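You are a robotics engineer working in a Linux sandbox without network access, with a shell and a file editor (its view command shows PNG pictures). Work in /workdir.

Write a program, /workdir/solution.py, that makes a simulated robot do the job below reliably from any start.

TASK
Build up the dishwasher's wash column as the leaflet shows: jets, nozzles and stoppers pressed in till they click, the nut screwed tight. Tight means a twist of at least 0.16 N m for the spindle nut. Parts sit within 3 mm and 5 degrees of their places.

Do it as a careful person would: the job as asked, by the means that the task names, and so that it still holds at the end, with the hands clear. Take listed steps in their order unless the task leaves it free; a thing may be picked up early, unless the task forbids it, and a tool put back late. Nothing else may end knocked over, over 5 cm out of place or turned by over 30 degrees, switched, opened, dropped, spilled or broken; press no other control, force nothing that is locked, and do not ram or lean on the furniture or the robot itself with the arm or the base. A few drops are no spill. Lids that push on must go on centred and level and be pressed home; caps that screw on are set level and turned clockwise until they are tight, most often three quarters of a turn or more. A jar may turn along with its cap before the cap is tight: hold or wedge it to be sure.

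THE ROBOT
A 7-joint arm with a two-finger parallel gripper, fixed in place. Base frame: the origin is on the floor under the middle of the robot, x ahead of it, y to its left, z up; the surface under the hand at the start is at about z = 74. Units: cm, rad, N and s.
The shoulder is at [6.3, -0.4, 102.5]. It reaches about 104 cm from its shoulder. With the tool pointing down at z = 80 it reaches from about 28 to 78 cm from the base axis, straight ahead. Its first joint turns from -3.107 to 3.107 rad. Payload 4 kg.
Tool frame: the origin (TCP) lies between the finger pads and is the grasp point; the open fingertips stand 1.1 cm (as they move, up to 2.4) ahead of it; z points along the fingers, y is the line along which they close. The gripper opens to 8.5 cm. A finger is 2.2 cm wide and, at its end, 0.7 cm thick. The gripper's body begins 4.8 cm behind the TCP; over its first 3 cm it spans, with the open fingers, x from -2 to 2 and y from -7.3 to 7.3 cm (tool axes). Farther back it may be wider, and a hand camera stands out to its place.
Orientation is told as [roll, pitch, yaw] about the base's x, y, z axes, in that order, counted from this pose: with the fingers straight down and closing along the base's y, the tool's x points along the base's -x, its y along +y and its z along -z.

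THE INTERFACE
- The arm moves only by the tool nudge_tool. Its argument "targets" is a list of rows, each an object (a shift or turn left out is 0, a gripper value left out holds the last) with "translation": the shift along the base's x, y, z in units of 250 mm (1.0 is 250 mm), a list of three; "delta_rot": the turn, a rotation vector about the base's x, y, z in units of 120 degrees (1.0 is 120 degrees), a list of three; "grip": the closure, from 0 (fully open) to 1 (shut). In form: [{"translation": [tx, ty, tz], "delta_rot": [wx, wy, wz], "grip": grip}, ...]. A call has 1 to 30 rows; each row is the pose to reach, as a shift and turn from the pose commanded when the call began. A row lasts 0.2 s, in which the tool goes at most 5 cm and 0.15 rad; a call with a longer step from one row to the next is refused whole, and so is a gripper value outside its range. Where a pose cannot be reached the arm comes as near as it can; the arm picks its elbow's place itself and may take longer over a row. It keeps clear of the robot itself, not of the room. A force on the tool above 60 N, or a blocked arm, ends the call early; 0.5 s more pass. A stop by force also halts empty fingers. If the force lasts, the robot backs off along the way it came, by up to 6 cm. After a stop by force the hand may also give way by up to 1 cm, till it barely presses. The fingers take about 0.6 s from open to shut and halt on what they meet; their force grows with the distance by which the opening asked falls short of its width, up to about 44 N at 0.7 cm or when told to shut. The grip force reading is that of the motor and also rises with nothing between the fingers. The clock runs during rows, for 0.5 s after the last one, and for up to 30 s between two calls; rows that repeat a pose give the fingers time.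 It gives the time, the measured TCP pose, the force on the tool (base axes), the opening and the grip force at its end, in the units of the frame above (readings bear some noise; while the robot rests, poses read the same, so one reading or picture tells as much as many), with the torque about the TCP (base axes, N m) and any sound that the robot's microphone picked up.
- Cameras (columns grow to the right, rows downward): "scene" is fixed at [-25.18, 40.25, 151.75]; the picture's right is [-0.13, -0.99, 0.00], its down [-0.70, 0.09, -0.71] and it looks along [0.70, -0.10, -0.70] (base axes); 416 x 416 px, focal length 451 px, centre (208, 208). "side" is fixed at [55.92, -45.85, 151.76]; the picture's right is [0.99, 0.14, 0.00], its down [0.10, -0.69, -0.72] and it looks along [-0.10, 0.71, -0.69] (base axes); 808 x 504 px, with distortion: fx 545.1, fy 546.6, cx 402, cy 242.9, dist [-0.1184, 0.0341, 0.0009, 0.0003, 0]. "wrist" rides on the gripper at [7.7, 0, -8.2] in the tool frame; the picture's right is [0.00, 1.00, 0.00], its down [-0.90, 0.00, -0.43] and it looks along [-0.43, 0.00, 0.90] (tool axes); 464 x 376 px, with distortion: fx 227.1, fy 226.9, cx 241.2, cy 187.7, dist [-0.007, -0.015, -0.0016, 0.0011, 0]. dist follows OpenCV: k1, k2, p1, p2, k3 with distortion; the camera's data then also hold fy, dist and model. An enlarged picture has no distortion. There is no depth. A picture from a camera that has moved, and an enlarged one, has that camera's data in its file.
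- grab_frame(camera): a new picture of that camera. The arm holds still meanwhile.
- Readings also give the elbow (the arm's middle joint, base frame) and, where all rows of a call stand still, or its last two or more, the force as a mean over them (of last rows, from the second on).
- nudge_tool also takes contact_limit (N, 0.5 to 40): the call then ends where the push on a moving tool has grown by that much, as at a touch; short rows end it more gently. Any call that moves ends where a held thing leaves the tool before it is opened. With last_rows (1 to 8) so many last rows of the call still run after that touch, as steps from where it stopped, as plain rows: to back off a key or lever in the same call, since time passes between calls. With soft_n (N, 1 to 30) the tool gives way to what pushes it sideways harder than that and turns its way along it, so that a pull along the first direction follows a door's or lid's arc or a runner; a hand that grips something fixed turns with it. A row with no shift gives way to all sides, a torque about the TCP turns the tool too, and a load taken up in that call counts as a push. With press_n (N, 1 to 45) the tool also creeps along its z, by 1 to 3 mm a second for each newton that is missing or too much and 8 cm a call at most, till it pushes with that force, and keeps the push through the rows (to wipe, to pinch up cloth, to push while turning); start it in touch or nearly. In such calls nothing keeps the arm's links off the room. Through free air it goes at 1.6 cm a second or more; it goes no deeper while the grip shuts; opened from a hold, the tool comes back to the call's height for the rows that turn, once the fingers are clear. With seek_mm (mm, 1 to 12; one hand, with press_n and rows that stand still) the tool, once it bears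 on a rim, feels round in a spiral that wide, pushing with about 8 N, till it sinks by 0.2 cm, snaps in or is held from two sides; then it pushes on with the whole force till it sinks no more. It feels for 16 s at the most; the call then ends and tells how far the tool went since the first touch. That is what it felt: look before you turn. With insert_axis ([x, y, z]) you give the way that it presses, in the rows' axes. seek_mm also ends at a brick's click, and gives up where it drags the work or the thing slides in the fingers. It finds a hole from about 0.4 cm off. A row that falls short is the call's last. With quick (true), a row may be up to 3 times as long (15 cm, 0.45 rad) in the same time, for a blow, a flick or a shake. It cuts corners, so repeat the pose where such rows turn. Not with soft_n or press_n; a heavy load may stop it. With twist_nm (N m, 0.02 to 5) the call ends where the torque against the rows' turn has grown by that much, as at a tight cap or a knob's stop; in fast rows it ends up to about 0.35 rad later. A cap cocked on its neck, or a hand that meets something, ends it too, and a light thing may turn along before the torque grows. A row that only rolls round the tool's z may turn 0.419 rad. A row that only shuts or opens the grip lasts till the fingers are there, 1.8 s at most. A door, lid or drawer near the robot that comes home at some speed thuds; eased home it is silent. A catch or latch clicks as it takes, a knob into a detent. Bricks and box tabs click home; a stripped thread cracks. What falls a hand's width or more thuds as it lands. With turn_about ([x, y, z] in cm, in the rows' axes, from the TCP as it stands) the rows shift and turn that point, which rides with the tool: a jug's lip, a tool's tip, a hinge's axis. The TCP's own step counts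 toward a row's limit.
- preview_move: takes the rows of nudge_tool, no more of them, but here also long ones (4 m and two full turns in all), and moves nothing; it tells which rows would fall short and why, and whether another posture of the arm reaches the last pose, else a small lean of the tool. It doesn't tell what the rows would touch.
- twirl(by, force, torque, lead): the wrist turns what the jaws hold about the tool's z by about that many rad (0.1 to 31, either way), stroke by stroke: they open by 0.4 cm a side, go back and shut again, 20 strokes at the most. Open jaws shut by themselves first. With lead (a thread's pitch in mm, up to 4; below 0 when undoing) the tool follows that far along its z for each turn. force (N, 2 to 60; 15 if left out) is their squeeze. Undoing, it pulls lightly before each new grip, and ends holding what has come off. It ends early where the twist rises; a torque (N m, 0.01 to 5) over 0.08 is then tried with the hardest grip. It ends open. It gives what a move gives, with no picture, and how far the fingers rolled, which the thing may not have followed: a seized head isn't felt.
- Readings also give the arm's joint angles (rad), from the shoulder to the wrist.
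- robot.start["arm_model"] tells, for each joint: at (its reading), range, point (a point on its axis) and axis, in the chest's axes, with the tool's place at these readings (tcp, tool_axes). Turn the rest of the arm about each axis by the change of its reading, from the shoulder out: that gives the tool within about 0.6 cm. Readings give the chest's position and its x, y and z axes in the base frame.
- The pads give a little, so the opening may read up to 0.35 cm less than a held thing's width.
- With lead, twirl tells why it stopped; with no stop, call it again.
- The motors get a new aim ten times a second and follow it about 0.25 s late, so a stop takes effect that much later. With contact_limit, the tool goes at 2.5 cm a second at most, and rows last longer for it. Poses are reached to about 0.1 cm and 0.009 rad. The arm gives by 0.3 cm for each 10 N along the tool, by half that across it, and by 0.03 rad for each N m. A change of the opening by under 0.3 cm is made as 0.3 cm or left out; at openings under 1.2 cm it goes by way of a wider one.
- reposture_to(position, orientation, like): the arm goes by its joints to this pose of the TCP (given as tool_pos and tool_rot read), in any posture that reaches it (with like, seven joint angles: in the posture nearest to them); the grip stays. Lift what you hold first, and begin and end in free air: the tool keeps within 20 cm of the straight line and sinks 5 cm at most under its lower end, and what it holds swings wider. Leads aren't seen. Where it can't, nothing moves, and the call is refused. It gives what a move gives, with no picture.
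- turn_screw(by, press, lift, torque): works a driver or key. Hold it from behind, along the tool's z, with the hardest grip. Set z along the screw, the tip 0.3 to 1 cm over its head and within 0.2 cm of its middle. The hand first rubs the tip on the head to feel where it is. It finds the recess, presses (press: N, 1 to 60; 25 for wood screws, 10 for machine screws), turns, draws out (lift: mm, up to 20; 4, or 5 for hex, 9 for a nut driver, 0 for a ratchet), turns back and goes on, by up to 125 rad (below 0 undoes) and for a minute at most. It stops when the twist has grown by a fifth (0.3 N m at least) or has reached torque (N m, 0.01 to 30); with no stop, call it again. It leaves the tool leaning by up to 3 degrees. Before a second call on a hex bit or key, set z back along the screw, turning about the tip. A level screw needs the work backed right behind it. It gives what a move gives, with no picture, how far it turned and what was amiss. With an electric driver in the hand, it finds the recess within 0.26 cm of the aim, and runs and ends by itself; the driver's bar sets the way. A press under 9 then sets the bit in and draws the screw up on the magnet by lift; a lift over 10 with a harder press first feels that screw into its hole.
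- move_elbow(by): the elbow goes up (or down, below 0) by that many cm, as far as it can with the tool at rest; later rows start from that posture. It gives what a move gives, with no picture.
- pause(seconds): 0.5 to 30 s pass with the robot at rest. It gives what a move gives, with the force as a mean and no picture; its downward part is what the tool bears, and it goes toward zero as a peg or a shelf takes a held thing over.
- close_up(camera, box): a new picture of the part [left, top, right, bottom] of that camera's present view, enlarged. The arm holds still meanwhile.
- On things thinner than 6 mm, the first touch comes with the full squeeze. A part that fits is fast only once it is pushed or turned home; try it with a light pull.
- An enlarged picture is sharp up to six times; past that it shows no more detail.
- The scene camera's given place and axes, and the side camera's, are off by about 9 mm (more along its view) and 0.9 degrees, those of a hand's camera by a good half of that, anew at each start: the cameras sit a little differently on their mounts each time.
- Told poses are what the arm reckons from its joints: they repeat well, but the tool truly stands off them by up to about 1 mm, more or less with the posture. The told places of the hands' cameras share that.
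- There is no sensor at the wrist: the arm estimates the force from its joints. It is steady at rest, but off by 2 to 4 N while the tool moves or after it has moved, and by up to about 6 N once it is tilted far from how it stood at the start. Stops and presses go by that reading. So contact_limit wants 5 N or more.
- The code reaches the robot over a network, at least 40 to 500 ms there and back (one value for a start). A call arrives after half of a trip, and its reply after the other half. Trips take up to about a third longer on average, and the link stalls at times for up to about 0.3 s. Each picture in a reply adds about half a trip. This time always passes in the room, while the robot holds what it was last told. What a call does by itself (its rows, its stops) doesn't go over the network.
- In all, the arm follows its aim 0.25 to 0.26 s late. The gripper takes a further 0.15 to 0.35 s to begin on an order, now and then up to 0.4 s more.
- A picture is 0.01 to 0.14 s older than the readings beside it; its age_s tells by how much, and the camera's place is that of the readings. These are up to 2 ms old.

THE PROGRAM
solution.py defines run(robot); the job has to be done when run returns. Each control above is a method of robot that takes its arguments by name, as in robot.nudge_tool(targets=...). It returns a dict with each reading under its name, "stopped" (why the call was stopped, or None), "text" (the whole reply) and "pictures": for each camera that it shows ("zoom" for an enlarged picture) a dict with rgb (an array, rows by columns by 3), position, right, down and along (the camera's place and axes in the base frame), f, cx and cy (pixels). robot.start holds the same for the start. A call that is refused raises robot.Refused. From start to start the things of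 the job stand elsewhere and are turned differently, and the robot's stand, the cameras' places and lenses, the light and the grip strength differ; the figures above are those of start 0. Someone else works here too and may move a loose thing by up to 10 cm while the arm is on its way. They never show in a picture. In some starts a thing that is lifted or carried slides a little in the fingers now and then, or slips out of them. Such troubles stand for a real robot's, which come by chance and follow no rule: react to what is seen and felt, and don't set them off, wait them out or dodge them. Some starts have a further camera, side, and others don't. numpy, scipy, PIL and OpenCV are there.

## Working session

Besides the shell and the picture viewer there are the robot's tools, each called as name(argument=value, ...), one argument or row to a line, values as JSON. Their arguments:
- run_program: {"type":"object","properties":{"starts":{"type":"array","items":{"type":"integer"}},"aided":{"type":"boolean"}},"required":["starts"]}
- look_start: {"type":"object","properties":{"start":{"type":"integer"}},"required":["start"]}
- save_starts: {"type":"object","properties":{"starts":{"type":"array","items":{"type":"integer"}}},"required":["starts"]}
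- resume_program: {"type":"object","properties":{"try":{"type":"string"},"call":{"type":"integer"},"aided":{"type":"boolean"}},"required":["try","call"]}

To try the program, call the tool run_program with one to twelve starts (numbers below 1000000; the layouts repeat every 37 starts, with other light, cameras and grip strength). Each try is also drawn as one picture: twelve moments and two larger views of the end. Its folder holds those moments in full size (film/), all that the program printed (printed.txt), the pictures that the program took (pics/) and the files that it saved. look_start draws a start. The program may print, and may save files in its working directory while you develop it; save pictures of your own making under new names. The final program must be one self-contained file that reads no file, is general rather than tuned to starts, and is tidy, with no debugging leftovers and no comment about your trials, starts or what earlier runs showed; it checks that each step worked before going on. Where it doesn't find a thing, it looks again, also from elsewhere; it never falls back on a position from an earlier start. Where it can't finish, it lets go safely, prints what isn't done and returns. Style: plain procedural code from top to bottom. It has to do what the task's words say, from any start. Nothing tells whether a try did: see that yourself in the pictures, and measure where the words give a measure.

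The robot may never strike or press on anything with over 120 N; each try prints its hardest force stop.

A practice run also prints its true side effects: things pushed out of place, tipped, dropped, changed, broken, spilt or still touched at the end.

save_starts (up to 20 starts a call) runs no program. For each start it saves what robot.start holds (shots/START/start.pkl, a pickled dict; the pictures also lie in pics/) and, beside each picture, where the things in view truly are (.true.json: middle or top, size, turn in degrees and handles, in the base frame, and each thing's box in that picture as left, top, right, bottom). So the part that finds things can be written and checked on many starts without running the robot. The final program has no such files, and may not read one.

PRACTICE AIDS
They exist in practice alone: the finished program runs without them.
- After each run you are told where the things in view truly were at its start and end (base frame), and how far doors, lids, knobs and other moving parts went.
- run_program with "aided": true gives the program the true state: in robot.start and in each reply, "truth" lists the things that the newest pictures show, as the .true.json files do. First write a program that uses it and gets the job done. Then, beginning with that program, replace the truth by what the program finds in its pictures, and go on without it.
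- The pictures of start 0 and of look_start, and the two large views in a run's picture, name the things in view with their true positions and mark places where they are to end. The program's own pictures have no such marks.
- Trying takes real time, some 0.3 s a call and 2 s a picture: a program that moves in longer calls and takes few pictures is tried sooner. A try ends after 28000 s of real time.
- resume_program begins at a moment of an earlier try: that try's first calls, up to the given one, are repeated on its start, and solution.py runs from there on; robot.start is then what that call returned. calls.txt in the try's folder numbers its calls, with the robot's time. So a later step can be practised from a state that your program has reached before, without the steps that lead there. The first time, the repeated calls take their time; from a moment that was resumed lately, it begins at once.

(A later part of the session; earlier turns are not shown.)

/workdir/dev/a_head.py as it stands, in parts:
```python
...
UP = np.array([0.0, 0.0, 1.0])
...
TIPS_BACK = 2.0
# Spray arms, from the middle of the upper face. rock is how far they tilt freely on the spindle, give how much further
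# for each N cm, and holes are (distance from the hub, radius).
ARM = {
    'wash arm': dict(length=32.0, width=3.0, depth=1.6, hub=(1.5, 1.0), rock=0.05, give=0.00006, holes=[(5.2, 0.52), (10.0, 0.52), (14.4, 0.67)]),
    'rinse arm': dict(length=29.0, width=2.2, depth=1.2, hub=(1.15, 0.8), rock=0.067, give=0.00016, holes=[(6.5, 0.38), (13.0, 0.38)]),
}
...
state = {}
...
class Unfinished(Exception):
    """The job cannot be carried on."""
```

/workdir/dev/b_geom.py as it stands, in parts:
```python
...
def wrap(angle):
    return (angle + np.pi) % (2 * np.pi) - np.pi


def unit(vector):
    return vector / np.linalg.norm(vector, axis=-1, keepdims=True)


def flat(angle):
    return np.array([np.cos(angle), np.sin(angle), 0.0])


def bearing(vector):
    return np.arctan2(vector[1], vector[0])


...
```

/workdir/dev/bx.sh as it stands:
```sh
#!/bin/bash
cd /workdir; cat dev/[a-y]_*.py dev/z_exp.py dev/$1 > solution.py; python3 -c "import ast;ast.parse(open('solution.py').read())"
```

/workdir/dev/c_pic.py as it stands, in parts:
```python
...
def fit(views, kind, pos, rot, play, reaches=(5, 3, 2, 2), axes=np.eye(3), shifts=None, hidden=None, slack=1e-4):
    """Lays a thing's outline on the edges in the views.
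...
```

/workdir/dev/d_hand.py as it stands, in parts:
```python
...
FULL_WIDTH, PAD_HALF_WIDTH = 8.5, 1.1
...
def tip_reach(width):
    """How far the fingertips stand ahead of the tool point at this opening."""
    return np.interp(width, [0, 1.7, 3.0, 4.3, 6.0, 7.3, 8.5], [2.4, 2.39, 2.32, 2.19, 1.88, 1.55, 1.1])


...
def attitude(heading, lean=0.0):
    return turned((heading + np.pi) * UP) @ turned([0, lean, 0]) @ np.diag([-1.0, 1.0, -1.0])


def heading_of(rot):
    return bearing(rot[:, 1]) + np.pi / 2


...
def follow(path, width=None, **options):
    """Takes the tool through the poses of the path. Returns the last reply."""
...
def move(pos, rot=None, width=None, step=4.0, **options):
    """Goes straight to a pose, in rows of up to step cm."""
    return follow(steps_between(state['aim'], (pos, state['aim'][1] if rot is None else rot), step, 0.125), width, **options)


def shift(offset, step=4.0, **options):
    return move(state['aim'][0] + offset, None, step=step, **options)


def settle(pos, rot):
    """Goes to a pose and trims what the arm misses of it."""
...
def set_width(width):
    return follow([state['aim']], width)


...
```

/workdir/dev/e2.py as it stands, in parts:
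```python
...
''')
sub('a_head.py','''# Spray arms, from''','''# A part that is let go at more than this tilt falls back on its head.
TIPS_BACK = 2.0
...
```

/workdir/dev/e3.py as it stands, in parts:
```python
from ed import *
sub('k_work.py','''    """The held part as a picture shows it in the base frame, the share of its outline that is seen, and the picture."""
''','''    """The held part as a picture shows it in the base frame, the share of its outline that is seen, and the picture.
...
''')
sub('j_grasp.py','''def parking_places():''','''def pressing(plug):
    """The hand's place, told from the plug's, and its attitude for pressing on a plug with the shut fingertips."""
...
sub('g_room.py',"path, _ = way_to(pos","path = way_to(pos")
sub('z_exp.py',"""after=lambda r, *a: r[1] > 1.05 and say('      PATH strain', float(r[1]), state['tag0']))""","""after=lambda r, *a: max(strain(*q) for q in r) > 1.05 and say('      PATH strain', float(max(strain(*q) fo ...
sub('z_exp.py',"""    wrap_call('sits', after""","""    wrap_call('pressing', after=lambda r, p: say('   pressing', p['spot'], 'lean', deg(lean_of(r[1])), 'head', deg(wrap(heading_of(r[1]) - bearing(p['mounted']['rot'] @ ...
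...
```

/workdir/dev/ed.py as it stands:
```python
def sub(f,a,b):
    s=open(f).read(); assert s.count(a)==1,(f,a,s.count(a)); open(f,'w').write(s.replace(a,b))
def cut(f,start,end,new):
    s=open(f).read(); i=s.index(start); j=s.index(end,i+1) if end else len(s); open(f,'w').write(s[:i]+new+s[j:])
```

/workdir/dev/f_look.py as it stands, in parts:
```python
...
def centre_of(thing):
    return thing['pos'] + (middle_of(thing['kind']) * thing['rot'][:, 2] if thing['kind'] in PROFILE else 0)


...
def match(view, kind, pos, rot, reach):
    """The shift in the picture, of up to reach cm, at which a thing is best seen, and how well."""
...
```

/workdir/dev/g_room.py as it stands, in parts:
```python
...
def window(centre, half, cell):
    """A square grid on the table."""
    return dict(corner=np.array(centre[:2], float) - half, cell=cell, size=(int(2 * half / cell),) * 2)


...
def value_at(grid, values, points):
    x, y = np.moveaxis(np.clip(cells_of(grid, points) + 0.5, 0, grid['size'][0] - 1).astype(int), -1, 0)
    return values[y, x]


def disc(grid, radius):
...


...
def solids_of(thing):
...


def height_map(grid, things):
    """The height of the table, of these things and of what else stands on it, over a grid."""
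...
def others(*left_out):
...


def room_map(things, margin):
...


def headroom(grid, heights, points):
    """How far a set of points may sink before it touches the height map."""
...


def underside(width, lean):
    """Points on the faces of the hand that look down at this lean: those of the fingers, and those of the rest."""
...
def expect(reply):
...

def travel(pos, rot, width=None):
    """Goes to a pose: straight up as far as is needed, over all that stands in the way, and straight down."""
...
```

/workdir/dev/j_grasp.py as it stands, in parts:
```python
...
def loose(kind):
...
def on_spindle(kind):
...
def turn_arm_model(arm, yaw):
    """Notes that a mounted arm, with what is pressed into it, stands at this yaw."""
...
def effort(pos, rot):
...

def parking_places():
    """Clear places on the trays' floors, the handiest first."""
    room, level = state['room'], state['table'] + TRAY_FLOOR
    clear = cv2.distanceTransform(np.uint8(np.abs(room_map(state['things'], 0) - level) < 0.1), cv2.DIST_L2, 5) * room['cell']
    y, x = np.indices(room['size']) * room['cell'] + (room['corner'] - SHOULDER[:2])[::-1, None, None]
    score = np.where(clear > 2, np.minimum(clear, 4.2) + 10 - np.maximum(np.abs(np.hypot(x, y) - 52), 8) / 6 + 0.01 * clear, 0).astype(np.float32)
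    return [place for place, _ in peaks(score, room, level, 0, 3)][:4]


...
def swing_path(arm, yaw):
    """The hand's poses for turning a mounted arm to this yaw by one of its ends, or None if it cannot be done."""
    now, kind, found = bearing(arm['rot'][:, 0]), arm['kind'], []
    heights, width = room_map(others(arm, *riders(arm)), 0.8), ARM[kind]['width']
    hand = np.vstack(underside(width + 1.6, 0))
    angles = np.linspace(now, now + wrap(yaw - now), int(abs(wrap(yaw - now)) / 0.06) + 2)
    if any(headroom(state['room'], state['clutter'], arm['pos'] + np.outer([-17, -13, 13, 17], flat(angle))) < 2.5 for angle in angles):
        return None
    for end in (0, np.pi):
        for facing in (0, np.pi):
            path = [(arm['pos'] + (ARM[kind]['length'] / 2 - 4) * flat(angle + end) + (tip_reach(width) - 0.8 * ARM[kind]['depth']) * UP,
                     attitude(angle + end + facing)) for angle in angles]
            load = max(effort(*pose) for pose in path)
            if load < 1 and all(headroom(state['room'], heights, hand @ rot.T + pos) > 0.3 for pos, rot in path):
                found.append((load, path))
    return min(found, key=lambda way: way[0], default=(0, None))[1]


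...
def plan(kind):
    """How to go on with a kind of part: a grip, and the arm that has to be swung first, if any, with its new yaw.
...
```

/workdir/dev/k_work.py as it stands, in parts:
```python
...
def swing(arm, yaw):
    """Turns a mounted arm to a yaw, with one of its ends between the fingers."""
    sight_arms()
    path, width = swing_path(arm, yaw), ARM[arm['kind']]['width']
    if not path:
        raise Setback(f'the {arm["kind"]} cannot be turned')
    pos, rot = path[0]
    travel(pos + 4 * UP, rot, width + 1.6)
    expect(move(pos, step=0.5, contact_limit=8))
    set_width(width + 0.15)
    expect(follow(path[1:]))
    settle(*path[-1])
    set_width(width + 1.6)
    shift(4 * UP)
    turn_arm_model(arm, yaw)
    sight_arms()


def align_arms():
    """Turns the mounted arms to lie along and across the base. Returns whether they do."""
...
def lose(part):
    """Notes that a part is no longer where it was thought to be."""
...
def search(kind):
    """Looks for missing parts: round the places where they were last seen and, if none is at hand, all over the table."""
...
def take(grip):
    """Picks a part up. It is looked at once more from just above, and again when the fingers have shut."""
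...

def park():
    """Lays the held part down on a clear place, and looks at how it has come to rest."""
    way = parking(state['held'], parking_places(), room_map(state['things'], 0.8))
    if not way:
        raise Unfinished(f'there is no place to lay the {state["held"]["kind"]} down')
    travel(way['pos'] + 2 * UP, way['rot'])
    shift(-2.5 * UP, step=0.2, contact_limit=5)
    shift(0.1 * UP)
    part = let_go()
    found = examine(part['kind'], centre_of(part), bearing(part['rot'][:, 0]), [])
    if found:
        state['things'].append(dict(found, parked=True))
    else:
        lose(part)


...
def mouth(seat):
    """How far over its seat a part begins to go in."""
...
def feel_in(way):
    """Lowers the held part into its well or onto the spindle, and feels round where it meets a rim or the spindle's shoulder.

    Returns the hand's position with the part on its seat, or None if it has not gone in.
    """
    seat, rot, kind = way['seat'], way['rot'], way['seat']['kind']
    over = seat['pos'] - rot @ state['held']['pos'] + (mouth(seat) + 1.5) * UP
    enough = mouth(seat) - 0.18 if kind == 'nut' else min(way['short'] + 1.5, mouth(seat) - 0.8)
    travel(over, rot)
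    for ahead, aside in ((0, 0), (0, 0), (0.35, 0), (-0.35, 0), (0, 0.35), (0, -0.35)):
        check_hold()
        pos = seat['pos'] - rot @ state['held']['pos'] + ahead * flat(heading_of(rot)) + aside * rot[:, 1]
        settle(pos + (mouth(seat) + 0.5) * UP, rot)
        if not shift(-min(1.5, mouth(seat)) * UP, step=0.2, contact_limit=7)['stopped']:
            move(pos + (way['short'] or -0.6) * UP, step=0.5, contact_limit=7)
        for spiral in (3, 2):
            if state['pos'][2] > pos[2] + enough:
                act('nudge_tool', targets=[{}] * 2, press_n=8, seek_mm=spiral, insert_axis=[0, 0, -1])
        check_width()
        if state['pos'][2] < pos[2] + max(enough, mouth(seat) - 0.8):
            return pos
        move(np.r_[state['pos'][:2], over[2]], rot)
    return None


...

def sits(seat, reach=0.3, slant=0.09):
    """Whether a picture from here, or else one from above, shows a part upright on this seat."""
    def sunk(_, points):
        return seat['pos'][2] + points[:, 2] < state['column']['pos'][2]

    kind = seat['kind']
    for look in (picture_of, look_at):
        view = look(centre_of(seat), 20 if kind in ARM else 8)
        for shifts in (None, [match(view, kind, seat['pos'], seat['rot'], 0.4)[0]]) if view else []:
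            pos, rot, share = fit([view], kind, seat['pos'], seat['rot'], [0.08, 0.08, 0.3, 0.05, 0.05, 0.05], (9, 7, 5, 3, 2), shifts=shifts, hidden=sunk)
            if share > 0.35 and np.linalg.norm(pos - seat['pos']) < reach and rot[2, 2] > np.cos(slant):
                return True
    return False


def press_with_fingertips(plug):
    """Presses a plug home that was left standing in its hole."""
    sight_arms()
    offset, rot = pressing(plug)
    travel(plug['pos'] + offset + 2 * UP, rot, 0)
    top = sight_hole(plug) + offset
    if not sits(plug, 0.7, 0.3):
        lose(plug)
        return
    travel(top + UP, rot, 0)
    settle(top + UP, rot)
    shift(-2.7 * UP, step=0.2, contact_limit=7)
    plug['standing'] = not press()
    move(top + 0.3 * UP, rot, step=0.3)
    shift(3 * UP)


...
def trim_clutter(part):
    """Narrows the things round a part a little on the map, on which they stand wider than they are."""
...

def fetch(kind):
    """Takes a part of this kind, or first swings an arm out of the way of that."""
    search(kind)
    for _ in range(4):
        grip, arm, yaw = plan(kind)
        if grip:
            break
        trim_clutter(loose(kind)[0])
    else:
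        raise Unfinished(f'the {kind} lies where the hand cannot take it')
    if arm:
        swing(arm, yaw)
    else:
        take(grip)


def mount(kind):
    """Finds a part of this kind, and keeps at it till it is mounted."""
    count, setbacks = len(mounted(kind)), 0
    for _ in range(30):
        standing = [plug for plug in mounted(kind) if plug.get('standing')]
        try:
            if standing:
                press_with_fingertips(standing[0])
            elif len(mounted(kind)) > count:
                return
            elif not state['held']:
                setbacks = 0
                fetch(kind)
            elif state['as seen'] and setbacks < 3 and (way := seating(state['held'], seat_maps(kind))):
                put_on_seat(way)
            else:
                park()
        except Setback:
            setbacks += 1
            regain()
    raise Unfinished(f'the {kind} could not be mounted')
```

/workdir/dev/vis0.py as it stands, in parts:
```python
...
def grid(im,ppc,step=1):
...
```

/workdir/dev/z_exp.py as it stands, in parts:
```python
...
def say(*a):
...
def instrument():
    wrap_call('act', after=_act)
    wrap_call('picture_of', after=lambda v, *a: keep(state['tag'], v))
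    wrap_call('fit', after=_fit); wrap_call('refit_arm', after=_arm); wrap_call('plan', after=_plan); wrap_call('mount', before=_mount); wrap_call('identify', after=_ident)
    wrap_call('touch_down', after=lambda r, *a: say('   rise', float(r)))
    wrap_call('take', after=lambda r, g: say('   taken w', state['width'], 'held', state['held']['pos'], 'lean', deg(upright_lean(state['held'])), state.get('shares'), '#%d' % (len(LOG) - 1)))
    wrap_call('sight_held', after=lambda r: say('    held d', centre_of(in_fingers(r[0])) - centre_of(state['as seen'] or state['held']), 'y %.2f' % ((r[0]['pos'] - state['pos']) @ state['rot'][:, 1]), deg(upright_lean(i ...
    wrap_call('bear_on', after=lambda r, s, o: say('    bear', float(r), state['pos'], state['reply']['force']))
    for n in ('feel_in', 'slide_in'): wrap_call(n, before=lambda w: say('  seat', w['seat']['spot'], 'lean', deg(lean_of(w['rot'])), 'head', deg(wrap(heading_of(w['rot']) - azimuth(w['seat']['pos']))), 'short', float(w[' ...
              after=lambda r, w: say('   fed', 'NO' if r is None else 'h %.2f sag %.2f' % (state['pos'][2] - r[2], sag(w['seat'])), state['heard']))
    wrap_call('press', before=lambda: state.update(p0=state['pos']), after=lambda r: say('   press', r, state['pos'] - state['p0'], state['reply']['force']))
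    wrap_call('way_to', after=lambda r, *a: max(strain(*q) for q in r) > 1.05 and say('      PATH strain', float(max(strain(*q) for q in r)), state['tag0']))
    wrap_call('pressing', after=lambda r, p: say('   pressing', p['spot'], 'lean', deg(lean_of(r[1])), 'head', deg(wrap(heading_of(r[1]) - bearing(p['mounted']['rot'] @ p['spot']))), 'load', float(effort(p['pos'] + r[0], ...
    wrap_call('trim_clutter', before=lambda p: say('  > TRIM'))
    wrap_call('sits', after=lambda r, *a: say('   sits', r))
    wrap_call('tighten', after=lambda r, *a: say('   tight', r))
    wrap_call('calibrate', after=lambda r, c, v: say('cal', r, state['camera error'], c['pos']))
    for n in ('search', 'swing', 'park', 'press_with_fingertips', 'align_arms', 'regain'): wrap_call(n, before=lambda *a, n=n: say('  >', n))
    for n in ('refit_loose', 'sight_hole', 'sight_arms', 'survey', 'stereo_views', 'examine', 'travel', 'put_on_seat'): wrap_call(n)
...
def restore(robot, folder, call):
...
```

```bash
cd /workdir/dev; cat mont.py; sed -i 's/            kind=d\[.fits.\]\[0\]\[0\]/&; d=sm(d) or d/' t41.py; python3 t41.py
```

```text
import sys,pickle,cv2,numpy as np,glob
def mont(ims,cols,out='/workdir/m.png',labels=None,scale=1):
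    ims=[cv2.resize(i,None,fx=scale,fy=scale,interpolation=cv2.INTER_AREA if scale<1 else cv2.INTER_CUBIC) if scale!=1 else i for i in ims]
    h=max(i.shape[0] for i in ims); w=max(i.shape[1] for i in ims)
    rows=(len(ims)+cols-1)//cols
    M=np.zeros((h*rows,w*cols,3),np.uint8)
    for k,i in enumerate(ims):
        if i.ndim==2: i=np.dstack([i]*3)
        i=np.ascontiguousarray(i).copy()
        if labels: cv2.putText(i,str(labels[k]),(3,14),0,0.5,(0,0,0),3); cv2.putText(i,str(labels[k]),(3,14),0,0.5,(255,255,0),1)
        M[k//cols*h:k//cols*h+i.shape[0],k%cols*w:k%cols*w+i.shape[1]]=i
    cv2.imwrite(out,M[:,:,::-1])
def load(name):
    L=pickle.load(open(glob.glob('/workdir/runs/'+name)[0]+'/log.pkl','rb'))
    for d in L:
        if 'jpg' in d: d['rgb']=cv2.imdecode(d['jpg'],1)
    return L
def sm(v):
    v['smooth']=cv2.GaussianBlur(v['rgb'].astype(np.float32),(0,0),1.0); return v
if __name__=='__main__':
    L=load(sys.argv[1])
    a=sys.argv[2]
    idx=eval(a) if a[0] in '[r' and a[:4] in ('rang',) or a[0]=='[' else [i for i,d in enumerate(L) if any(x in d['tag'] for x in a.split(','))]
    cols=int(sys.argv[3]) if len(sys.argv)>3 else 4
    sc=float(sys.argv[4]) if len(sys.argv)>4 else 1
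    mont([L[i]['rgb'] for i in idx],cols,sys.argv[5] if len(sys.argv)>5 else '/workdir/m.png',[f"{i} {L[i]['tag']}" for i in idx],sc)
/032_start15 82 0.89 dz 0.08 xy0.09 | 0.74 dz 0.22 xy0.08 | 0.36 dz 0.54 xy0.21
/032_start15 87 0.56 dz-0.15 xy0.02 | 0.67 dz 0.15 xy0.15 | 0.39 dz 0.47 xy0.21
/032_start38 88 0.91 dz 0.09 xy0.09 | 0.64 dz 0.19 xy0.14 | 0.43 dz 0.44 xy0.15
/032_start38 93 0.87 dz 0.09 xy0.04 | 0.82 dz 0.10 xy0.05 | 0.53 dz 0.71 xy0.10
/032_start39 86 0.90 dz 0.10 xy0.11 | 0.85 dz 0.11 xy0.12 | 0.44 dz 0.39 xy0.12
/032_start39 91 0.78 dz 0.09 xy0.09 | 0.70 dz 0.20 xy0.16 | 0.25 dz 0.64 xy0.08
/032_start41 82 0.91 dz 0.10 xy0.06 | 0.87 dz 0.11 xy0.08 | 0.41 dz 0.46 xy0.17
/032_start41 87 0.71 dz 0.17 xy0.10 | 0.70 dz 0.21 xy0.13 | 0.50 dz 0.52 xy0.10
/032_start74 82 0.88 dz 0.17 xy0.11 | 0.81 dz 0.18 xy0.10 | 0.48 dz 0.49 xy0.07
/032_start74 87 0.88 dz 0.09 xy0.11 | 0.71 dz 0.23 xy0.19 | 0.46 dz 0.34 xy0.14
/032_start77 115 0.44 dz 0.23 xy0.03 | 0.42 dz 0.75 xy0.07 | 0.57 dz 1.11 xy0.09
/032_start77 120 0.88 dz 0.13 xy0.09 | 0.59 dz 0.61 xy0.06 | 0.53 dz 1.04 xy0.06
/032_start79 84 0.87 dz 0.08 xy0.13 | 0.57 dz 0.34 xy0.13 | 0.33 dz 0.50 xy0.20
/032_start79 89 0.82 dz 0.04 xy0.06 | 0.79 dz 0.04 xy0.07 | 0.18 dz 1.01 xy0.06
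/032_start80 82 0.91 dz 0.09 xy0.09 | 0.63 dz 0.23 xy0.15 | 0.54 dz 0.73 xy0.21
/032_start80 87 0.90 dz 0.11 xy0.04 | 0.71 dz 0.23 xy0.11 | 0.51 dz 0.77 xy0.18
/032_start84 82 0.80 dz 0.08 xy0.08 | 0.78 dz 0.06 xy0.06 | 0.32 dz 0.33 xy0.12
/032_start84 87 0.87 dz 0.14 xy0.13 | 0.68 dz 0.30 xy0.05 | 0.54 dz 0.79 xy0.06
/032_start85 87 0.78 dz 0.14 xy0.04 | 0.68 dz 0.27 xy0.11 | 0.43 dz 0.82 xy0.18
/032_start85 92 0.64 dz-0.05 xy0.06 | 0.63 dz 0.28 xy0.08 | 0.50 dz 0.71 xy0.18
/032_start86 82 0.91 dz 0.08 xy0.10 | 0.66 dz 0.20 xy0.17 | 0.28 dz 0.58 xy0.06
/032_start86 87 0.97 dz 0.13 xy0.03 | 0.97 dz 0.13 xy0.03 | 0.57 dz 0.50 xy0.02
/032_start87 82 0.88 dz 0.06 xy0.09 | 0.46 dz 0.30 xy0.14 | 0.50 dz 0.60 xy0.12
/032_start87 87 0.92 dz 0.14 xy0.10 | 0.86 dz 0.15 xy0.11 | 0.61 dz 0.53 xy0.19
033_start113 86 0.86 dz 0.08 xy0.05 | 0.80 dz 0.09 xy0.07 | 0.43 dz 0.40 xy0.10
033_start113 91 0.70 dz 0.00 xy0.04 | 0.60 dz 0.20 xy0.15 | 0.33 dz 0.57 xy0.06
/033_start39 86 0.88 dz 0.13 xy0.00 | 0.70 dz 0.24 xy0.11 | 0.45 dz 0.51 xy0.11
/033_start39 91 0.81 dz 0.07 xy0.07 | 0.44 dz 0.28 xy0.11 | 0.38 dz 0.39 xy0.14
/033_start75 82 0.93 dz 0.11 xy0.11 | 0.73 dz 0.21 xy0.16 | 0.28 dz 0.58 xy0.06
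/033_start75 87 0.42 dz-0.33 xy0.05 | 0.38 dz 0.74 xy0.05 | 0.54 dz 1.26 xy0.17
/033_start78 83 0.90 dz 0.06 xy0.08 | 0.80 dz 0.07 xy0.09 | 0.41 dz 0.42 xy0.18
/033_start78 88 0.73 dz 0.11 xy0.08 | 0.68 dz 0.19 xy0.12 | 0.43 dz 0.53 xy0.19
/033_start81 84 0.82 dz 0.09 xy0.07 | 0.42 dz 0.26 xy0.04 | 0.45 dz 0.42 xy0.12
/033_start81 89 0.88 dz 0.05 xy0.09 | 0.62 dz 0.24 xy0.13 | 0.62 dz 0.76 xy0.25
/033_start82 82 0.62 dz 0.11 xy0.06 | 0.66 dz 0.19 xy0.15 | 0.39 dz 0.42 xy0.12
/033_start82 87 0.81 dz 0.12 xy0.09 | 0.56 dz 0.48 xy0.08 | 0.43 dz 0.69 xy0.14
/033_start83 82 0.87 dz 0.07 xy0.08 | 0.80 dz 0.08 xy0.09 | 0.57 dz 0.35 xy0.16
/033_start83 87 0.86 dz 0.05 xy0.06 | 0.68 dz 0.17 xy0.14 | 0.30 dz 0.54 xy0.19
/033_start88 86 0.81 dz 0.11 xy0.07 | 0.75 dz 0.12 xy0.08 | 0.47 dz 0.41 xy0.18
/033_start88 91 0.67 dz-0.01 xy0.06 | 0.48 dz 0.11 xy0.11 | 0.34 dz 0.62 xy0.05
/033_start90 82 0.70 dz 0.18 xy0.08 | 0.68 dz 0.22 xy0.13 | 0.58 dz 0.58 xy0.18
/033_start90 87 0.95 dz 0.08 xy0.08 | 0.86 dz 0.09 xy0.09 | 0.39 dz 0.46 xy0.20
/033_start91 82 0.86 dz 0.11 xy0.06 | 0.83 dz 0.11 xy0.06 | 0.39 dz 0.44 xy0.18
/033_start91 87 0.86 dz 0.10 xy0.11 | 0.78 dz 0.11 xy0.12 | 0.34 dz 0.47 xy0.22
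/033_start92 82 0.90 dz 0.15 xy0.13 | 0.60 dz 0.44 xy0.11 | 0.44 dz 0.59 xy0.12
/033_start92 87 0.79 dz 0.12 xy0.12 | 0.80 dz 0.14 xy0.13 | 0.44 dz 0.60 xy0.19
/033_start93 82 0.66 dz 0.16 xy0.05 | 0.75 dz 0.21 xy0.09 | 0.43 dz 0.63 xy0.16
/033_start93 87 0.93 dz 0.05 xy0.09 | 0.87 dz 0.06 xy0.10 | 0.36 dz 0.45 xy0.22
```

```bash
cd /workdir/dev; python3 t37.py 033_start88 nozzle; grep -n "nozzle" ../runs/033_start88/out.txt | cut -c1-220 | head -40; tail -12 ../runs/033_start88/out.txt | cut -c1-220
```

```text
[53.193  6.913 75.123] [ 0.983 -0.183  0.01 ] 0 0 None 0
14:  175 128   identify nozzle [53.33  6.82 75.12] share 0.89 [53.19  6.91 75.27] [ 0.98 -0.18  0.01] #60
15:  178 132   identify nozzle [56.53 18.02 75.12] share 0.94 [56.65 17.83 75.26] [-0.55  0.83 -0.01] #62
16:  182 136   identify nozzle [70.93 24.02 75.12] share 0.96 [70.62 23.85 75.25] [0.69 0.72 0.01] #64
17:  187 140   identify nozzle [62.93 16.42 75.12] share 0.92 [62.99 16.35 75.89] [-0. -0.  1.] #66
235:  819 571 MOUNT nozzle
237:  819 571   plan nozzle seat [62.99 16.35 75.73] tilt 0 lean 0 0 head 119 w 1.40 2.80 cost 0.55 0.00 short 0 
238:  824 573     fit refit_loose nozzle share 0.94 d [-0.04  0.03  0.09] turn [ 0. -0. -0.] #155
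250:  852 594 MOUNT nozzle
252:  852 594   plan nozzle seat [56.65 17.83 75.13] tilt 90 lean -5 85 head 103 w 1.40 2.80 cost 0.89 0.30 short 0 SWING -30
259:  871 605   plan nozzle seat [56.65 17.83 75.13] tilt 90 lean -5 85 head 103 w 1.40 2.80 cost 0.89 0.30 short 0 
260:  878 608     fit refit_loose nozzle share 0.98 d [0.39 0.23 0.12] turn [ 0.  0. -0.] #162
261:  878 608 !! SETBACK in take the nozzle has moved [56.03 18.75 80.47] w 2.88 [0.333, 0.782, -0.12, 1.532, 0.234, 0.824, 1.576] #163
264:  880 609   plan nozzle seat [57.1  17.98 75.13] tilt 90 lean -5 85 head 103 w 1.40 2.80 cost 0.89 0.30 short 0 
265:  882 612     fit refit_loose nozzle share 0.98 d [-0.04  0.08  0.12] turn [0. 0. 0.] #163
282:  932 646     fit sits nozzle share 0.95 d [-0.01 -0.05  0.18] turn [ 0. -1.  0.] #169
287:  942 653 MOUNT nozzle
289:  942 653   plan nozzle PARK [70.62 23.85 75.12] tilt 89 lean 0 0 head 26 w 1.40 2.80 cost 0.21 0.35 short  
290:  948 656     fit refit_loose nozzle share 0.95 d [ 0.33 -0.3   0.18] turn [-0.  0.  0.] #171
291:  948 656 !! SETBACK in take the nozzle has moved [70.73 24.03 80.41] w 2.79 [0.318, 1.166, -0.129, 0.661, 0.124, 1.319, 0.405] #172
294:  949 657   plan nozzle PARK [70.87 23.47 75.12] tilt 90 lean 0 0 head 26 w 1.40 2.80 cost 0.22 0.20 short  
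295:  953 660     fit refit_loose nozzle share 0.95 d [0.08 0.08 0.17] turn [-0.  0. -0.] #172
299:  981 680   identify nozzle [64.84  9.94 75.23] share 0.96 [64.99  9.95 75.33] [ 0.94 -0.33 -0.  ] #174
301:  981 680   plan nozzle seat [64.99  9.95 75.12] tilt 90 lean -5 85 head -28 w 1.40 2.80 cost 0.89 0.37 short 0 SWING -30
308: 1005 694   plan nozzle seat [64.99  9.95 75.12] tilt 90 lean -5 85 head -28 w 1.40 2.80 cost 0.89 0.37 short 0 
309: 1011 697     fit refit_loose nozzle share 0.97 d [-0.05  0.02  0.1 ] turn [ 0.  0. -0.] #177
322: 1046 722 MOUNT nozzle
328: 1046 722 ENDED Unfinished('the nozzle lies where the hand cannot take it')
 1032 713     bear 86.92 [42.82 37.92 86.88] [0.4, 0.9, 6.0]
 1035 714     bear 86.66 [43.03 38.33 86.63] [0.2, -0.1, 5.0]
 1035 714    fed h 0.07 sag 0.44 
 1041 719    .press  p [43.08, 38.23, 85.99] F [-1.7, -0.2, 29.8] w 1.36 28.00 stop  snap
 1041 719    press True [ 0.07 -0.04 -0.65] [-1.7, -0.2, 29.8]
 1046 722 MOUNT nozzle
 1046 722   > search
 1046 722   > TRIM
 1046 722   > TRIM
 1046 722   > TRIM
 1046 722   > TRIM
 1046 722 ENDED Unfinished('the nozzle lies where the hand cannot take it')
```

View /workdir/m.png

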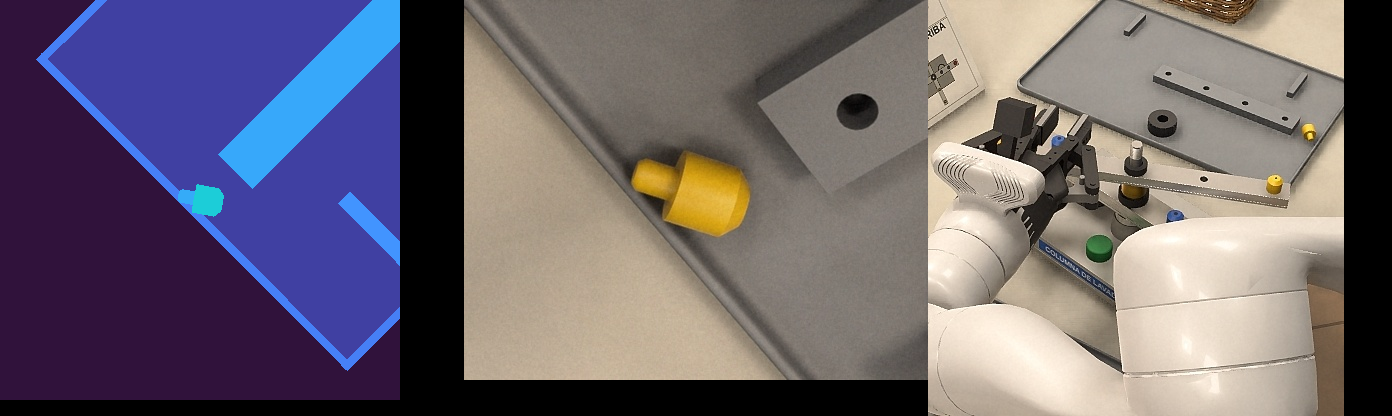

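```bash
cd /workdir/dev; cat ed.py; python3 - <<'E'
from ed import *
sub('j_grasp.py','''def parking_places():''','''def shoving(part):
    """The hand's first and last place and its attitude for pushing a part out of a tight corner, or None if that gains no room."""
    centre, corners, found = centre_of(part), np.vstack(solids_of(part)), []
    grid, coarse, (fingers, body) = window(centre, 10, 0.05), room_map(others(part), 0.8), underside(0, 0)
    fine = cv2.dilate(height_map(grid, others(part)), disc(grid, 0.15))
    clear = cv2.distanceTransform(np.uint8(fine < corners[:, 2].min() + 0.25), cv2.DIST_L2, 5) * grid['cell']
    for angle in np.arange(24) * np.pi / 12:
        way, steps = flat(angle), np.arange(-0.5, 3.1, 0.25)
        room = value_at(grid, clear, centre + np.outer(steps[2:], way))
        for quarter in range(4) if room.min() > room[0] - 0.1 and room[-1] > room[0] + 0.4 else []:
            rot = attitude(angle + quarter * np.pi / 2)
            track = centre + np.outer(steps + ((corners - centre) @ way).min() - PAD_HALF_WIDTH, way)
            track[:, 2] += max(0.1 - headroom(grid, fine, fingers @ rot.T + track[:, None]).min(),
                               0.5 - headroom(state['room'], coarse, body @ rot.T + track[:, None]).min())
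            bite, load = corners[:, 2].max() + tip_reach(0) - track[0, 2], max(effort(track[0], rot), effort(track[-1], rot))
            if bite > 0.3 and load < 1:
                found.append((min(room[-1], 3) + 2 * min(bite, 1) - load + 0.3 * way @ unit(state['column']['pos'] - centre), track[0], track[-1], rot))
    return max(found, key=lambda way: way[0])[1:] if found and part['kind'] not in ARM else None


def parking_places():''')
sub('k_work.py','''def park():''','''def shove(part, start, end, rot):
    """Pushes a part out into the open with the shut fingertips."""
    travel(start + 3 * UP, rot, 0)
    lose(part)
    expect(move(start, step=0.3, contact_limit=6))
    move(end, step=0.2, contact_limit=8)
    shift(3 * UP)


def park():''')
cut('k_work.py','def fetch(kind):','def mount(kind):','''def fetch(kind):
    """Takes a part of this kind, or first makes room for that by swinging an arm aside or by pushing the part into the open."""
    search(kind)
    part = loose(kind)[0]
    for _ in range(4):
        grip, arm, yaw = plan(kind)
        if grip:
            return swing(arm, yaw) if arm else take(grip)
        push = shoving(part)
        if push:
            return shove(part, *push)
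        trim_clutter(part)
    raise Unfinished(f'the {kind} lies where the hand cannot take it')


''')
sub('k_work.py','''    enough = mouth(seat) - 0.18 if kind == 'nut' else min(way['short'] + 1.5, mouth(seat) - 0.8)
''','''    enough = {'nut': mouth(seat) - 0.18, 'cup': way['short'] + 0.35, 'bung': way['short'] + 0.35}.get(kind, min(way['short'] + 1.5, mouth(seat) - 0.8))
''')
sub('k_work.py','''        if state['pos'][2] < pos[2] + max(enough, mouth(seat) - 0.8):''','''        if state['pos'][2] < pos[2] + max(enough, mouth(seat) - 0.8 if on_spindle(kind) else 0):''')
cut('k_work.py','def sits(seat','def press_with_fingertips','''def sits(seat, reach=0.3, slant=0.09):
    """Whether a picture from here, or else one from above, shows a part upright on this seat, and not stuck higher up in a well."""
    def fitted(view, lift, shifts):
        def sunk(_, points):
            return seat['pos'][2] + lift + points[:, 2] < state['column']['pos'][2]

        return fit([view], kind, seat['pos'] + lift * UP, seat['rot'], [0.08, 0.08, 0.3, 0.05, 0.05, 0.05], (9, 7, 5, 3, 2), shifts=shifts, hidden=sunk)

    kind = seat['kind']
    for look in (picture_of, look_at):
        view = look(centre_of(seat), 20 if kind in ARM else 8)
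        if view:
            trials = [fitted(view, lift, shifts) for lift in ((0, 1) if kind in ('cup', 'bung') else (0,))
                      for shifts in (None, [match(view, kind, seat['pos'] + lift * UP, seat['rot'], 0.4)[0]])]
            least = max([0.35] + [share for pos, _, share in trials[2:] if pos[2] > seat['pos'][2] + 0.6])
            if any(share > least and np.linalg.norm(pos - seat['pos']) < reach and rot[2, 2] > np.cos(slant) for pos, rot, share in trials):
                return True
    return False


''')
sub('k_work.py','''    expect(follow(path[1:]))
    settle(*path[-1])
    set_width(width + 1.6)
    shift(4 * UP)
    turn_arm_model(arm, yaw)
''','''    if not follow(path[1:], contact_limit=14)['stopped']:
        settle(*path[-1])
    turn_arm_model(arm, bearing(arm['rot'][:, 0]) + heading_of(state['rot']) - heading_of(rot))
    set_width(width + 1.6)
    shift(4 * UP)
''')
sub('z_exp.py',"""for n in ('search', 'swing',""","""for n in ('shove', 'search', 'swing',""")
E
cat > t42.py <<'E'
from lib import *
import sys,time
L=load(sys.argv[1]); S=[d for d in L if d['tag']=='state']
state.update(S[-1]['state']); state['clutter']=state['bulky']=S[-1]['clutter']
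p=loose(sys.argv[2])[0]; t=time.time(); r=shoving(p); print(centre_of(p),r[0],r[1],np.degrees(heading_of(r[2])),time.time()-t)
E
python3 t42.py 033_start88 nozzle
```

```text
def sub(f,a,b):
    s=open(f).read(); assert s.count(a)==1,(f,a,s.count(a)); open(f,'w').write(s.replace(a,b))
def cut(f,start,end,new):
    s=open(f).read(); i=s.index(start); j=s.index(end,i+1) if end else len(s); open(f,'w').write(s[:i]+new+s[j:])
[53.193  6.913 75.123] [53.859  4.429 77.523] [52.953  7.81  77.523] 104.99999999999997 0.033463239669799805
```

```bash
cd /workdir/dev; python3 - <<'E'
from ed import *
sub('j_grasp.py','if room.min() > room[0] - 0.1 and room[-1] > room[0] + 0.4 else []','if (room > np.minimum(np.maximum.accumulate(room), 1.6) - 0.1).all() and room[-1] > room[0] + 0.4 else []')
sub('j_grasp.py','min(room[-1], 3) + 2 * min(bite, 1)','2 * room.clip(0, 3).mean() + 2 * min(bite, 1)')
E
python3 t42.py 033_start88 nozzle
cat > p18.py <<'E'
def experiment(robot):
    restore(state['robot'], '033_start88', 722)
    mount('nozzle')
    mount('ring'); mount('nut')
    say('aligned', align_arms())
E
./bx.sh p18.py; sed -n '720,724p' ../runs/033_start88/calls.txt | cut -c1-150
```

```text
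[53.193  6.913 75.123] [53.859  4.429 77.523] [52.953  7.81  77.523] 104.99999999999997 0.024350404739379883
720 1043.2 s nudge_tool
721 1044.6 s nudge_tool
722 1045.6 s nudge_tool
723 1072.1 s grab_frame
724 1072.5 s close_up
```

resume_program(
  try="033_start88",
  call=722,
)

```text
start 88: the program ran to its end; ended at 1531 s after 182 calls; force stops 0; side effects: none; picture: runs/034_start88/film.png
truly, at the start (base frame, cm): wash column middle [41.7, 31.3, 81.1], turned -146.0 degrees; filter cup middle [41.7, 56.6, 76.1], turned -45.0 degrees; filter cup middle [65.3, 29.6, 76.1], turned -78.0 degrees; drain bung middle [72.8, 26.2, 76.2], turned -45.0 degrees; slip ring middle [23.5, 40.4, 74.8], turned 107.0 degrees; slip ring middle [72.3, 3.0, 74.4], turned 18.0 degrees; spacer bush middle [29.7, 41.0, 75.2], turned 111.0 degrees; wash arm middle [24.4, 58.3, 76.5], turned 45.0 degrees; rinse arm middle [69.7, 13.1, 76.2], turned 45.0 degrees; wash jet middle [14.2, 55.6, 74.8], turned 88.0 degrees; wash jet middle [24.0, 48.1, 75.7], turned -45.0 degrees; wash jet middle [35.6, 55.0, 75.2], turned 62.0 degrees; wash jet middle [15.6, 65.3, 74.8], turned -17.0 degrees; arm stopper middle [30.1, 49.6, 75.4], turned 0.0 degrees; arm stopper middle [22.2, 67.4, 75.0], turned 76.0 degrees; rinse nozzle middle [53.1, 6.8, 75.1], turned 93.0 degrees
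truly, at the end (base frame, cm): wash column middle [41.7, 31.3, 81.1], turned -146.0 degrees; filter cup middle [37.4, 26.8, 76.5], turned -166.0 degrees; filter cup middle [47.6, 33.9, 76.5], turned -142.0 degrees; drain bung middle [39.1, 35.2, 76.6], turned -61.0 degrees; slip ring middle [41.7, 31.4, 86.4], turned 178.0 degrees; slip ring middle [41.8, 31.3, 79.4], turned 10.0 degrees; spacer bush middle [41.8, 31.3, 83.2], turned 18.0 degrees; wash arm middle [41.8, 31.3, 81.1], turned 34.0 degrees; rinse arm middle [41.7, 31.4, 85.0], turned 124.0 degrees; wash jet middle [33.5, 25.7, 81.7], turned 61.0 degrees; wash jet middle [37.5, 28.4, 81.7], turned -135.0 degrees; wash jet middle [50.0, 36.9, 81.7], turned 4.0 degrees; wash jet middle [46.1, 34.2, 81.7], turned -55.0 degrees; arm stopper middle [53.8, 39.5, 81.7], turned -91.0 degrees; arm stopper middle [29.8, 23.2, 81.7], turned 15.0 degrees; rinse nozzle middle [45.3, 26.0, 85.6], turned 62.0 degrees
```

```bash
cd /workdir/dev; cat ../runs/034_start88/out.txt | cut -c1-200 | head -120
```

```text
 1047 723 MOUNT nozzle
 1047 723   > search
 1047 723   > shove
 1071 729    .shove 8 p [52.82, 7.16, 77.76] F [-1.9, -1.4, 2.4] w 0.00 22.50 stop stopped in row 18: the force on the tool changed b 
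 1072 730   > search
 1076 736   identify nozzle [53.73  8.62 75.12] share 0.89 [53.49  8.89 75.3 ] [ 0.6  -0.8   0.01] #4
 1076 736   plan nozzle PARK [53.49  8.89 75.13] tilt 89 lean 0 0 head 11 w 2.29 2.73 cost 0.76 0.06 short  
 1082 739     fit refit_loose nozzle share 0.74 d [-0.03 -0.    0.08] turn [0. 0. 0.] #5
 1087 742    rise 0.06
 1090 745    taken w 2.23 held [ 0.02 -0.38  1.66] lean 90 [0.82, 0.85, 0.85] #5
 1090 745   > park
 1106 756   identify nozzle [52.42 13.92 75.28] share 0.89 [52.45 14.15 75.29] [0.51 0.86 0.  ] #7
 1106 756   > search
 1106 756   plan nozzle seat [52.45 14.15 75.12] tilt 90 lean -5 85 head 42 w 1.40 2.80 cost 0.90 0.69 short 0 SWING -30
 1106 756   > swing
 1110 758     arm rinse arm share 0.83 d [-0.01 -0.05  0.  ] dyaw -0.31 off -59.01 #8
 1110 758     arm wash arm share 0.98 d [ 0.04 -0.07 -0.  ] dyaw -0.97 off -0.75 #8
 1127 769     arm rinse arm share 0.59 d [-0.    0.01 -0.  ] dyaw 0.49 off -88.39 #9
 1127 769     arm wash arm share 0.94 d [ 0.03 -0.04 -0.  ] dyaw 0.01 off -0.74 #9
 1127 769   > search
 1127 769   plan nozzle seat [52.45 14.15 75.12] tilt 90 lean -5 85 head 42 w 1.40 2.80 cost 0.90 0.69 short 0 
 1133 772     fit refit_loose nozzle share 0.94 d [0.02 0.01 0.13] turn [-0.  0. -0.] #10
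 1141 777    rise 0.06
 1144 781     held d [ 0.08  0.   -0.22] y 0.00 0 [0.58, 0.84] #11
 1146 782    taken w 1.36 held [-1.27  0.    1.94] lean 85 [0.85, 0.58, 0.84] #11
 1146 782   seat [6.5 0.  0. ] lean 85 head -98 short 0.00
 1156 787     held d [-0.01  0.    0.01] y -0.00 0 [0.84, 0.83] #12
 1156 788     arm rinse arm share 0.95 d [-0.   -0.01  0.  ] dyaw -0.84 off -89.23 #13
 1160 790    .slide_in 6 p [35.74, 29.44, 86.97] F [0.1, 0.7, 1.9] w 1.36 28.20 stop stopped in row 9: the force on the tool changed by 
 1161 791     bear 86.96 [35.76 29.5  86.93] [-0.1, 0.6, 5.4]
 1164 792     bear 86.72 [35.35 29.24 86.69] [3.8, 3.2, 4.6]
 1164 792    fed h 0.03 sag 0.44 
 1167 795    .press  p [35.34, 29.2, 86.07] F [2.4, 2.3, 23.0] w 1.36 28.10 stop  snap
 1167 795    press True [ 0.01  0.02 -0.63] [2.4, 2.3, 23.0]
 1171 798 MOUNT ring
 1171 798   > search
 1171 798   plan ring seat [23.56 40.49 74.84] tilt 0 lean 0 -0 head -7 w 3.20 4.60 cost 0.58 0.00 short 0 
 1182 803     fit refit_loose ring share 0.97 d [-0.   -0.01  0.11] turn [-0.  0. -0.] #15
 1189 808    rise 0.00
 1193 812     held d [ 0.09  0.   -0.21] y -0.00 -0 [0.97, 0.97] #16
 1194 813    taken w 3.16 held [-0.05  0.    2.34] lean -0 [0.83, 0.97, 0.97] #16
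 1194 813   seat [0. 0. 9.] lean -0 head 3 short 0.00
 1197 816     held d [ 0.  0. -0.] y -0.00 0 [0.89, 0.89] #17
 1200 818    .feel_in 7 p [41.77, 31.41, 90.59] F [1.2, 0.9, 1.0] w 3.16 27.60 stop stopped in row 7: the force on the tool changed by 
 1204 819    seek  | stopped in row 2: it sank and bears again, or is held from two sides; the commanded pose is now the measured one [41.73, 31.23, 89.2]
 1204 819    fed h 0.82 sag 0.00 
 1208 823     fit sits ring share 0.87 d [0.01 0.04 0.13] turn [0. 0. 0.] #18
 1208 823     fit sits ring share 0.88 d [0.01 0.04 0.13] turn [0. 0. 0.] #18
 1208 823    sits True
 1208 823 MOUNT nut
 1208 823   > search
 1208 823   plan nut seat [58.45 23.04 75.2 ] tilt 1 lean 0 1 head -54 w 3.20 4.60 cost 0.54 0.00 short 0 
 1212 826     fit refit_loose nut share 0.77 d [-0.    0.05 -0.02] turn [-0.  0.  0.] #20
 1217 831     held d [-0.06  0.   -0.  ] y -0.00 0 [0.82, 0.82] #21
 1219 832    taken w 3.16 held [-0.02  0.    2.57] lean 1 [0.89, 0.82, 0.82] #21
 1219 832   seat [0.  0.  9.8] lean 1 head 3 short 0.00
 1222 835     held d [-0.03  0.    0.04] y -0.01 -0 [0.59, 0.59] #22
 1225 837    .feel_in 7 p [41.66, 31.31, 90.6] F [-0.4, 0.3, 1.7] w 3.16 27.80 stop stopped in row 6: the force on the tool changed by 
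 1225 837    fed h 1.20 sag 0.00 
 1249 838   twirl p [41.67, 31.36, 90.43] F [0.4, -0.3, -0.4] w 4.77 0.10 stop  
 1249 838        | fingers rolled: 6.283 | strokes: 3
 1283 840   twirl p [41.7, 31.37, 90.23] F [-0.5, 0.1, 0.6] w 4.77 0.00 stop  
 1283 840        | fingers rolled: 6.283 | strokes: 3
 1317 842   twirl p [41.74, 31.38, 90.03] F [0.3, 0.8, 0.5] w 4.77 0.10 stop  
 1317 842        | fingers rolled: 6.283 | strokes: 3
 1351 844   twirl p [41.66, 31.32, 89.86] F [1.1, 0.8, -1.2] w 4.71 0.00 stop  
 1351 844        | fingers rolled: 6.283 | strokes: 3
 1385 846   twirl p [41.72, 31.4, 89.68] F [0.4, 0.6, 0.8] w 4.71 0.10 stop  
 1385 846        | fingers rolled: 6.283 | strokes: 3
 1419 848   twirl p [41.75, 31.39, 89.48] F [1.6, 0.1, -0.3] w 4.68 0.00 stop  
 1419 848        | fingers rolled: 6.283 | strokes: 3
 1443 851   twirl p [41.69, 31.37, 89.55] F [1.4, 0.5, 0.2] w 4.56 0.00 stop the twist at the wrist rose to the torque asked fo 
 1443 851        | fingers rolled: 0.035 | strokes: 2 | stoppe
 1456 853   twirl p [41.7, 31.37, 89.58] F [1.0, -0.4, 0.6] w 4.56 0.10 stop the twist at the wrist rose to the torque asked fo 
 1456 853        | fingers rolled: 0.017 | strokes: 2 | stoppe
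 1458 856     fit sits nut share 0.52 d [0.13 0.07 0.34] turn [-0.  1. -0.] #23
 1458 856     fit sits nut share 0.53 d [ 0.06 -0.    0.18] turn [-0. -1. -0.] #23
 1458 856    sits True
 1458 856    tight True
 1458 856   > align_arms
 1460 858     arm rinse arm share 0.77 d [-0.01  0.01 -0.  ] dyaw -0.21 off -89.44 #24
 1460 858     arm wash arm share 0.74 d [ 0.01 -0.01 -0.  ] dyaw 0.22 off -0.53 #24
 1460 858   > swing
 1462 860     arm rinse arm share 0.78 d [-0.01  0.02 -0.  ] dyaw -0.01 off -89.44 #25
 1462 860     arm wash arm share 0.77 d [ 0. -0. -0.] dyaw 0.00 off -0.52 #25
 1484 870     arm rinse arm share 1.00 d [ 0.07  0.04 -0.  ] dyaw -0.74 off -0.75 #26
 1484 870     arm wash arm share 0.97 d [ 0.04 -0.05 -0.  ] dyaw 0.49 off -0.03 #26
 1487 872     arm rinse arm share 1.00 d [ 0.05  0.03 -0.  ] dyaw -0.00 off -0.76 #27
 1487 872     arm wash arm share 0.97 d [ 0.03 -0.05 -0.  ] dyaw 0.01 off -0.03 #27
 1487 872   > swing
 1489 874     arm rinse arm share 1.00 d [ 0.06  0.04 -0.  ] dyaw -0.01 off -0.77 #28
 1489 874     arm wash arm share 0.97 d [ 0.03 -0.05 -0.  ] dyaw -0.01 off -0.04 #28
 1507 885     arm rinse arm share 1.00 d [ 0.03  0.02 -0.  ] dyaw -0.62 off -0.78 #29
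 1507 885     arm wash arm share 0.96 d [ 0.01 -0.01 -0.  ] dyaw 0.10 off 0.07 #29
 1509 887     arm rinse arm share 1.00 d [ 0.04  0.03 -0.  ] dyaw 0.01 off -0.77 #30
 1509 887     arm wash arm share 0.97 d [ 0.01 -0.01 -0.  ] dyaw 0.01 off 0.08 #30
 1509 887   > swing
 1512 889     arm rinse arm share 1.00 d [ 0.04  0.03 -0.  ] dyaw 0.00 off -0.77 #31
 1512 889     arm wash arm share 0.97 d [ 0.01 -0.01 -0.  ] dyaw 0.00 off 0.08 #31
 1528 900     arm rinse arm share 0.99 d [ 0.03  0.02 -0.  ] dyaw -0.45 off -0.44 #32
 1528 900     arm wash arm share 0.97 d [ 0.02 -0.02 -0.  ] dyaw 0.10 off 0.19 #32
 1530 902     arm rinse arm share 1.00 d [ 0.03  0.02 -0.  ] dyaw -0.00 off -0.44 #33
 1530 902     arm wash arm share 0.97 d [ 0.01 -0.02 -0.  ] dyaw -0.00 off 0.18 #33
 1530 902 aligned True
 1530 902 DONE
```

```bash
cd /workdir/dev; python3 - <<'E'
from ed import *
sub('j_grasp.py','''    angles = np.linspace(now, now + wrap(yaw - now), int(abs(wrap(yaw - now)) / 0.06) + 2)
''','''    angles = np.linspace(now, now + wrap(yaw - now) + np.copysign(FINGER_PLAY, wrap(yaw - now)), int(abs(wrap(yaw - now)) / 0.06) + 2)
''')
sub('a_head.py','''# Spray arms, from''','''# By this angle a spray arm lags behind the fingers that swing it.
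FINGER_PLAY = 0.008
# Spray arms, from''')
E
cat > p18.py <<'E'
def experiment(robot):
    restore(state['robot'], '033_start75', 198)
    mount('cup')
E
./bx.sh p18.py
```

```text
(no output)
```

resume_program(
  try="033_start75",
  call=198,
)

```text
start 75: the program ran to its end; ended at 719 s after 149 calls; force stops 0; side effects: none; picture: runs/035_start75/film.png
truly, at the start (base frame, cm): wash column middle [47.3, 18.9, 81.1], turned -126.0 degrees; filter cup middle [48.5, 47.7, 76.1], turned 87.0 degrees; filter cup middle [74.7, 20.6, 76.1], turned -180.0 degrees; drain bung middle [74.1, 10.8, 76.2], turned -72.0 degrees; slip ring middle [29.0, 29.7, 74.8], turned -45.0 degrees; slip ring middle [61.4, 5.1, 74.8], turned 122.0 degrees; spacer bush middle [31.6, 35.0, 75.2], turned -93.0 degrees; wash arm middle [27.9, 47.7, 76.5], turned 45.0 degrees; rinse arm middle [78.1, 2.8, 76.1], turned -136.0 degrees; wash jet middle [21.3, 32.1, 75.2], turned 23.0 degrees; wash jet middle [19.3, 28.7, 74.8], turned 170.0 degrees; wash jet middle [26.3, 60.9, 74.8], turned 164.0 degrees; wash jet middle [30.1, 57.4, 74.8], turned -27.0 degrees; arm stopper middle [38.2, 48.1, 75.6], turned -45.0 degrees; arm stopper middle [39.2, 53.0, 75.4], turned -35.0 degrees; rinse nozzle middle [60.3, -3.8, 75.1], turned 139.0 degrees
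truly, at the end (base frame, cm): wash column middle [47.3, 18.9, 81.1], turned -126.0 degrees; filter cup middle [52.1, 23.2, 76.5], turned 86.0 degrees; filter cup middle [44.7, 13.1, 76.5], turned -48.0 degrees; drain bung middle [43.6, 21.7, 76.6], turned -86.0 degrees; slip ring middle [29.0, 29.7, 74.8], turned -45.0 degrees; slip ring middle [61.4, 5.1, 74.8], turned 122.0 degrees; spacer bush middle [31.6, 35.0, 75.2], turned -93.0 degrees; wash arm middle [27.9, 47.7, 76.5], turned 45.0 degrees; rinse arm middle [78.1, 2.8, 76.1], turned -136.0 degrees; wash jet middle [21.1, 32.6, 75.2], turned 116.0 degrees; wash jet middle [19.3, 28.7, 74.8], turned 170.0 degrees; wash jet middle [26.3, 60.9, 74.8], turned 164.0 degrees; wash jet middle [30.1, 57.4, 74.8], turned -27.0 degrees; arm stopper middle [38.2, 48.1, 75.6], turned -45.0 degrees; arm stopper middle [39.2, 53.0, 75.4], turned -35.0 degrees; rinse nozzle middle [60.0, -3.8, 75.1], turned -179.0 degrees
```

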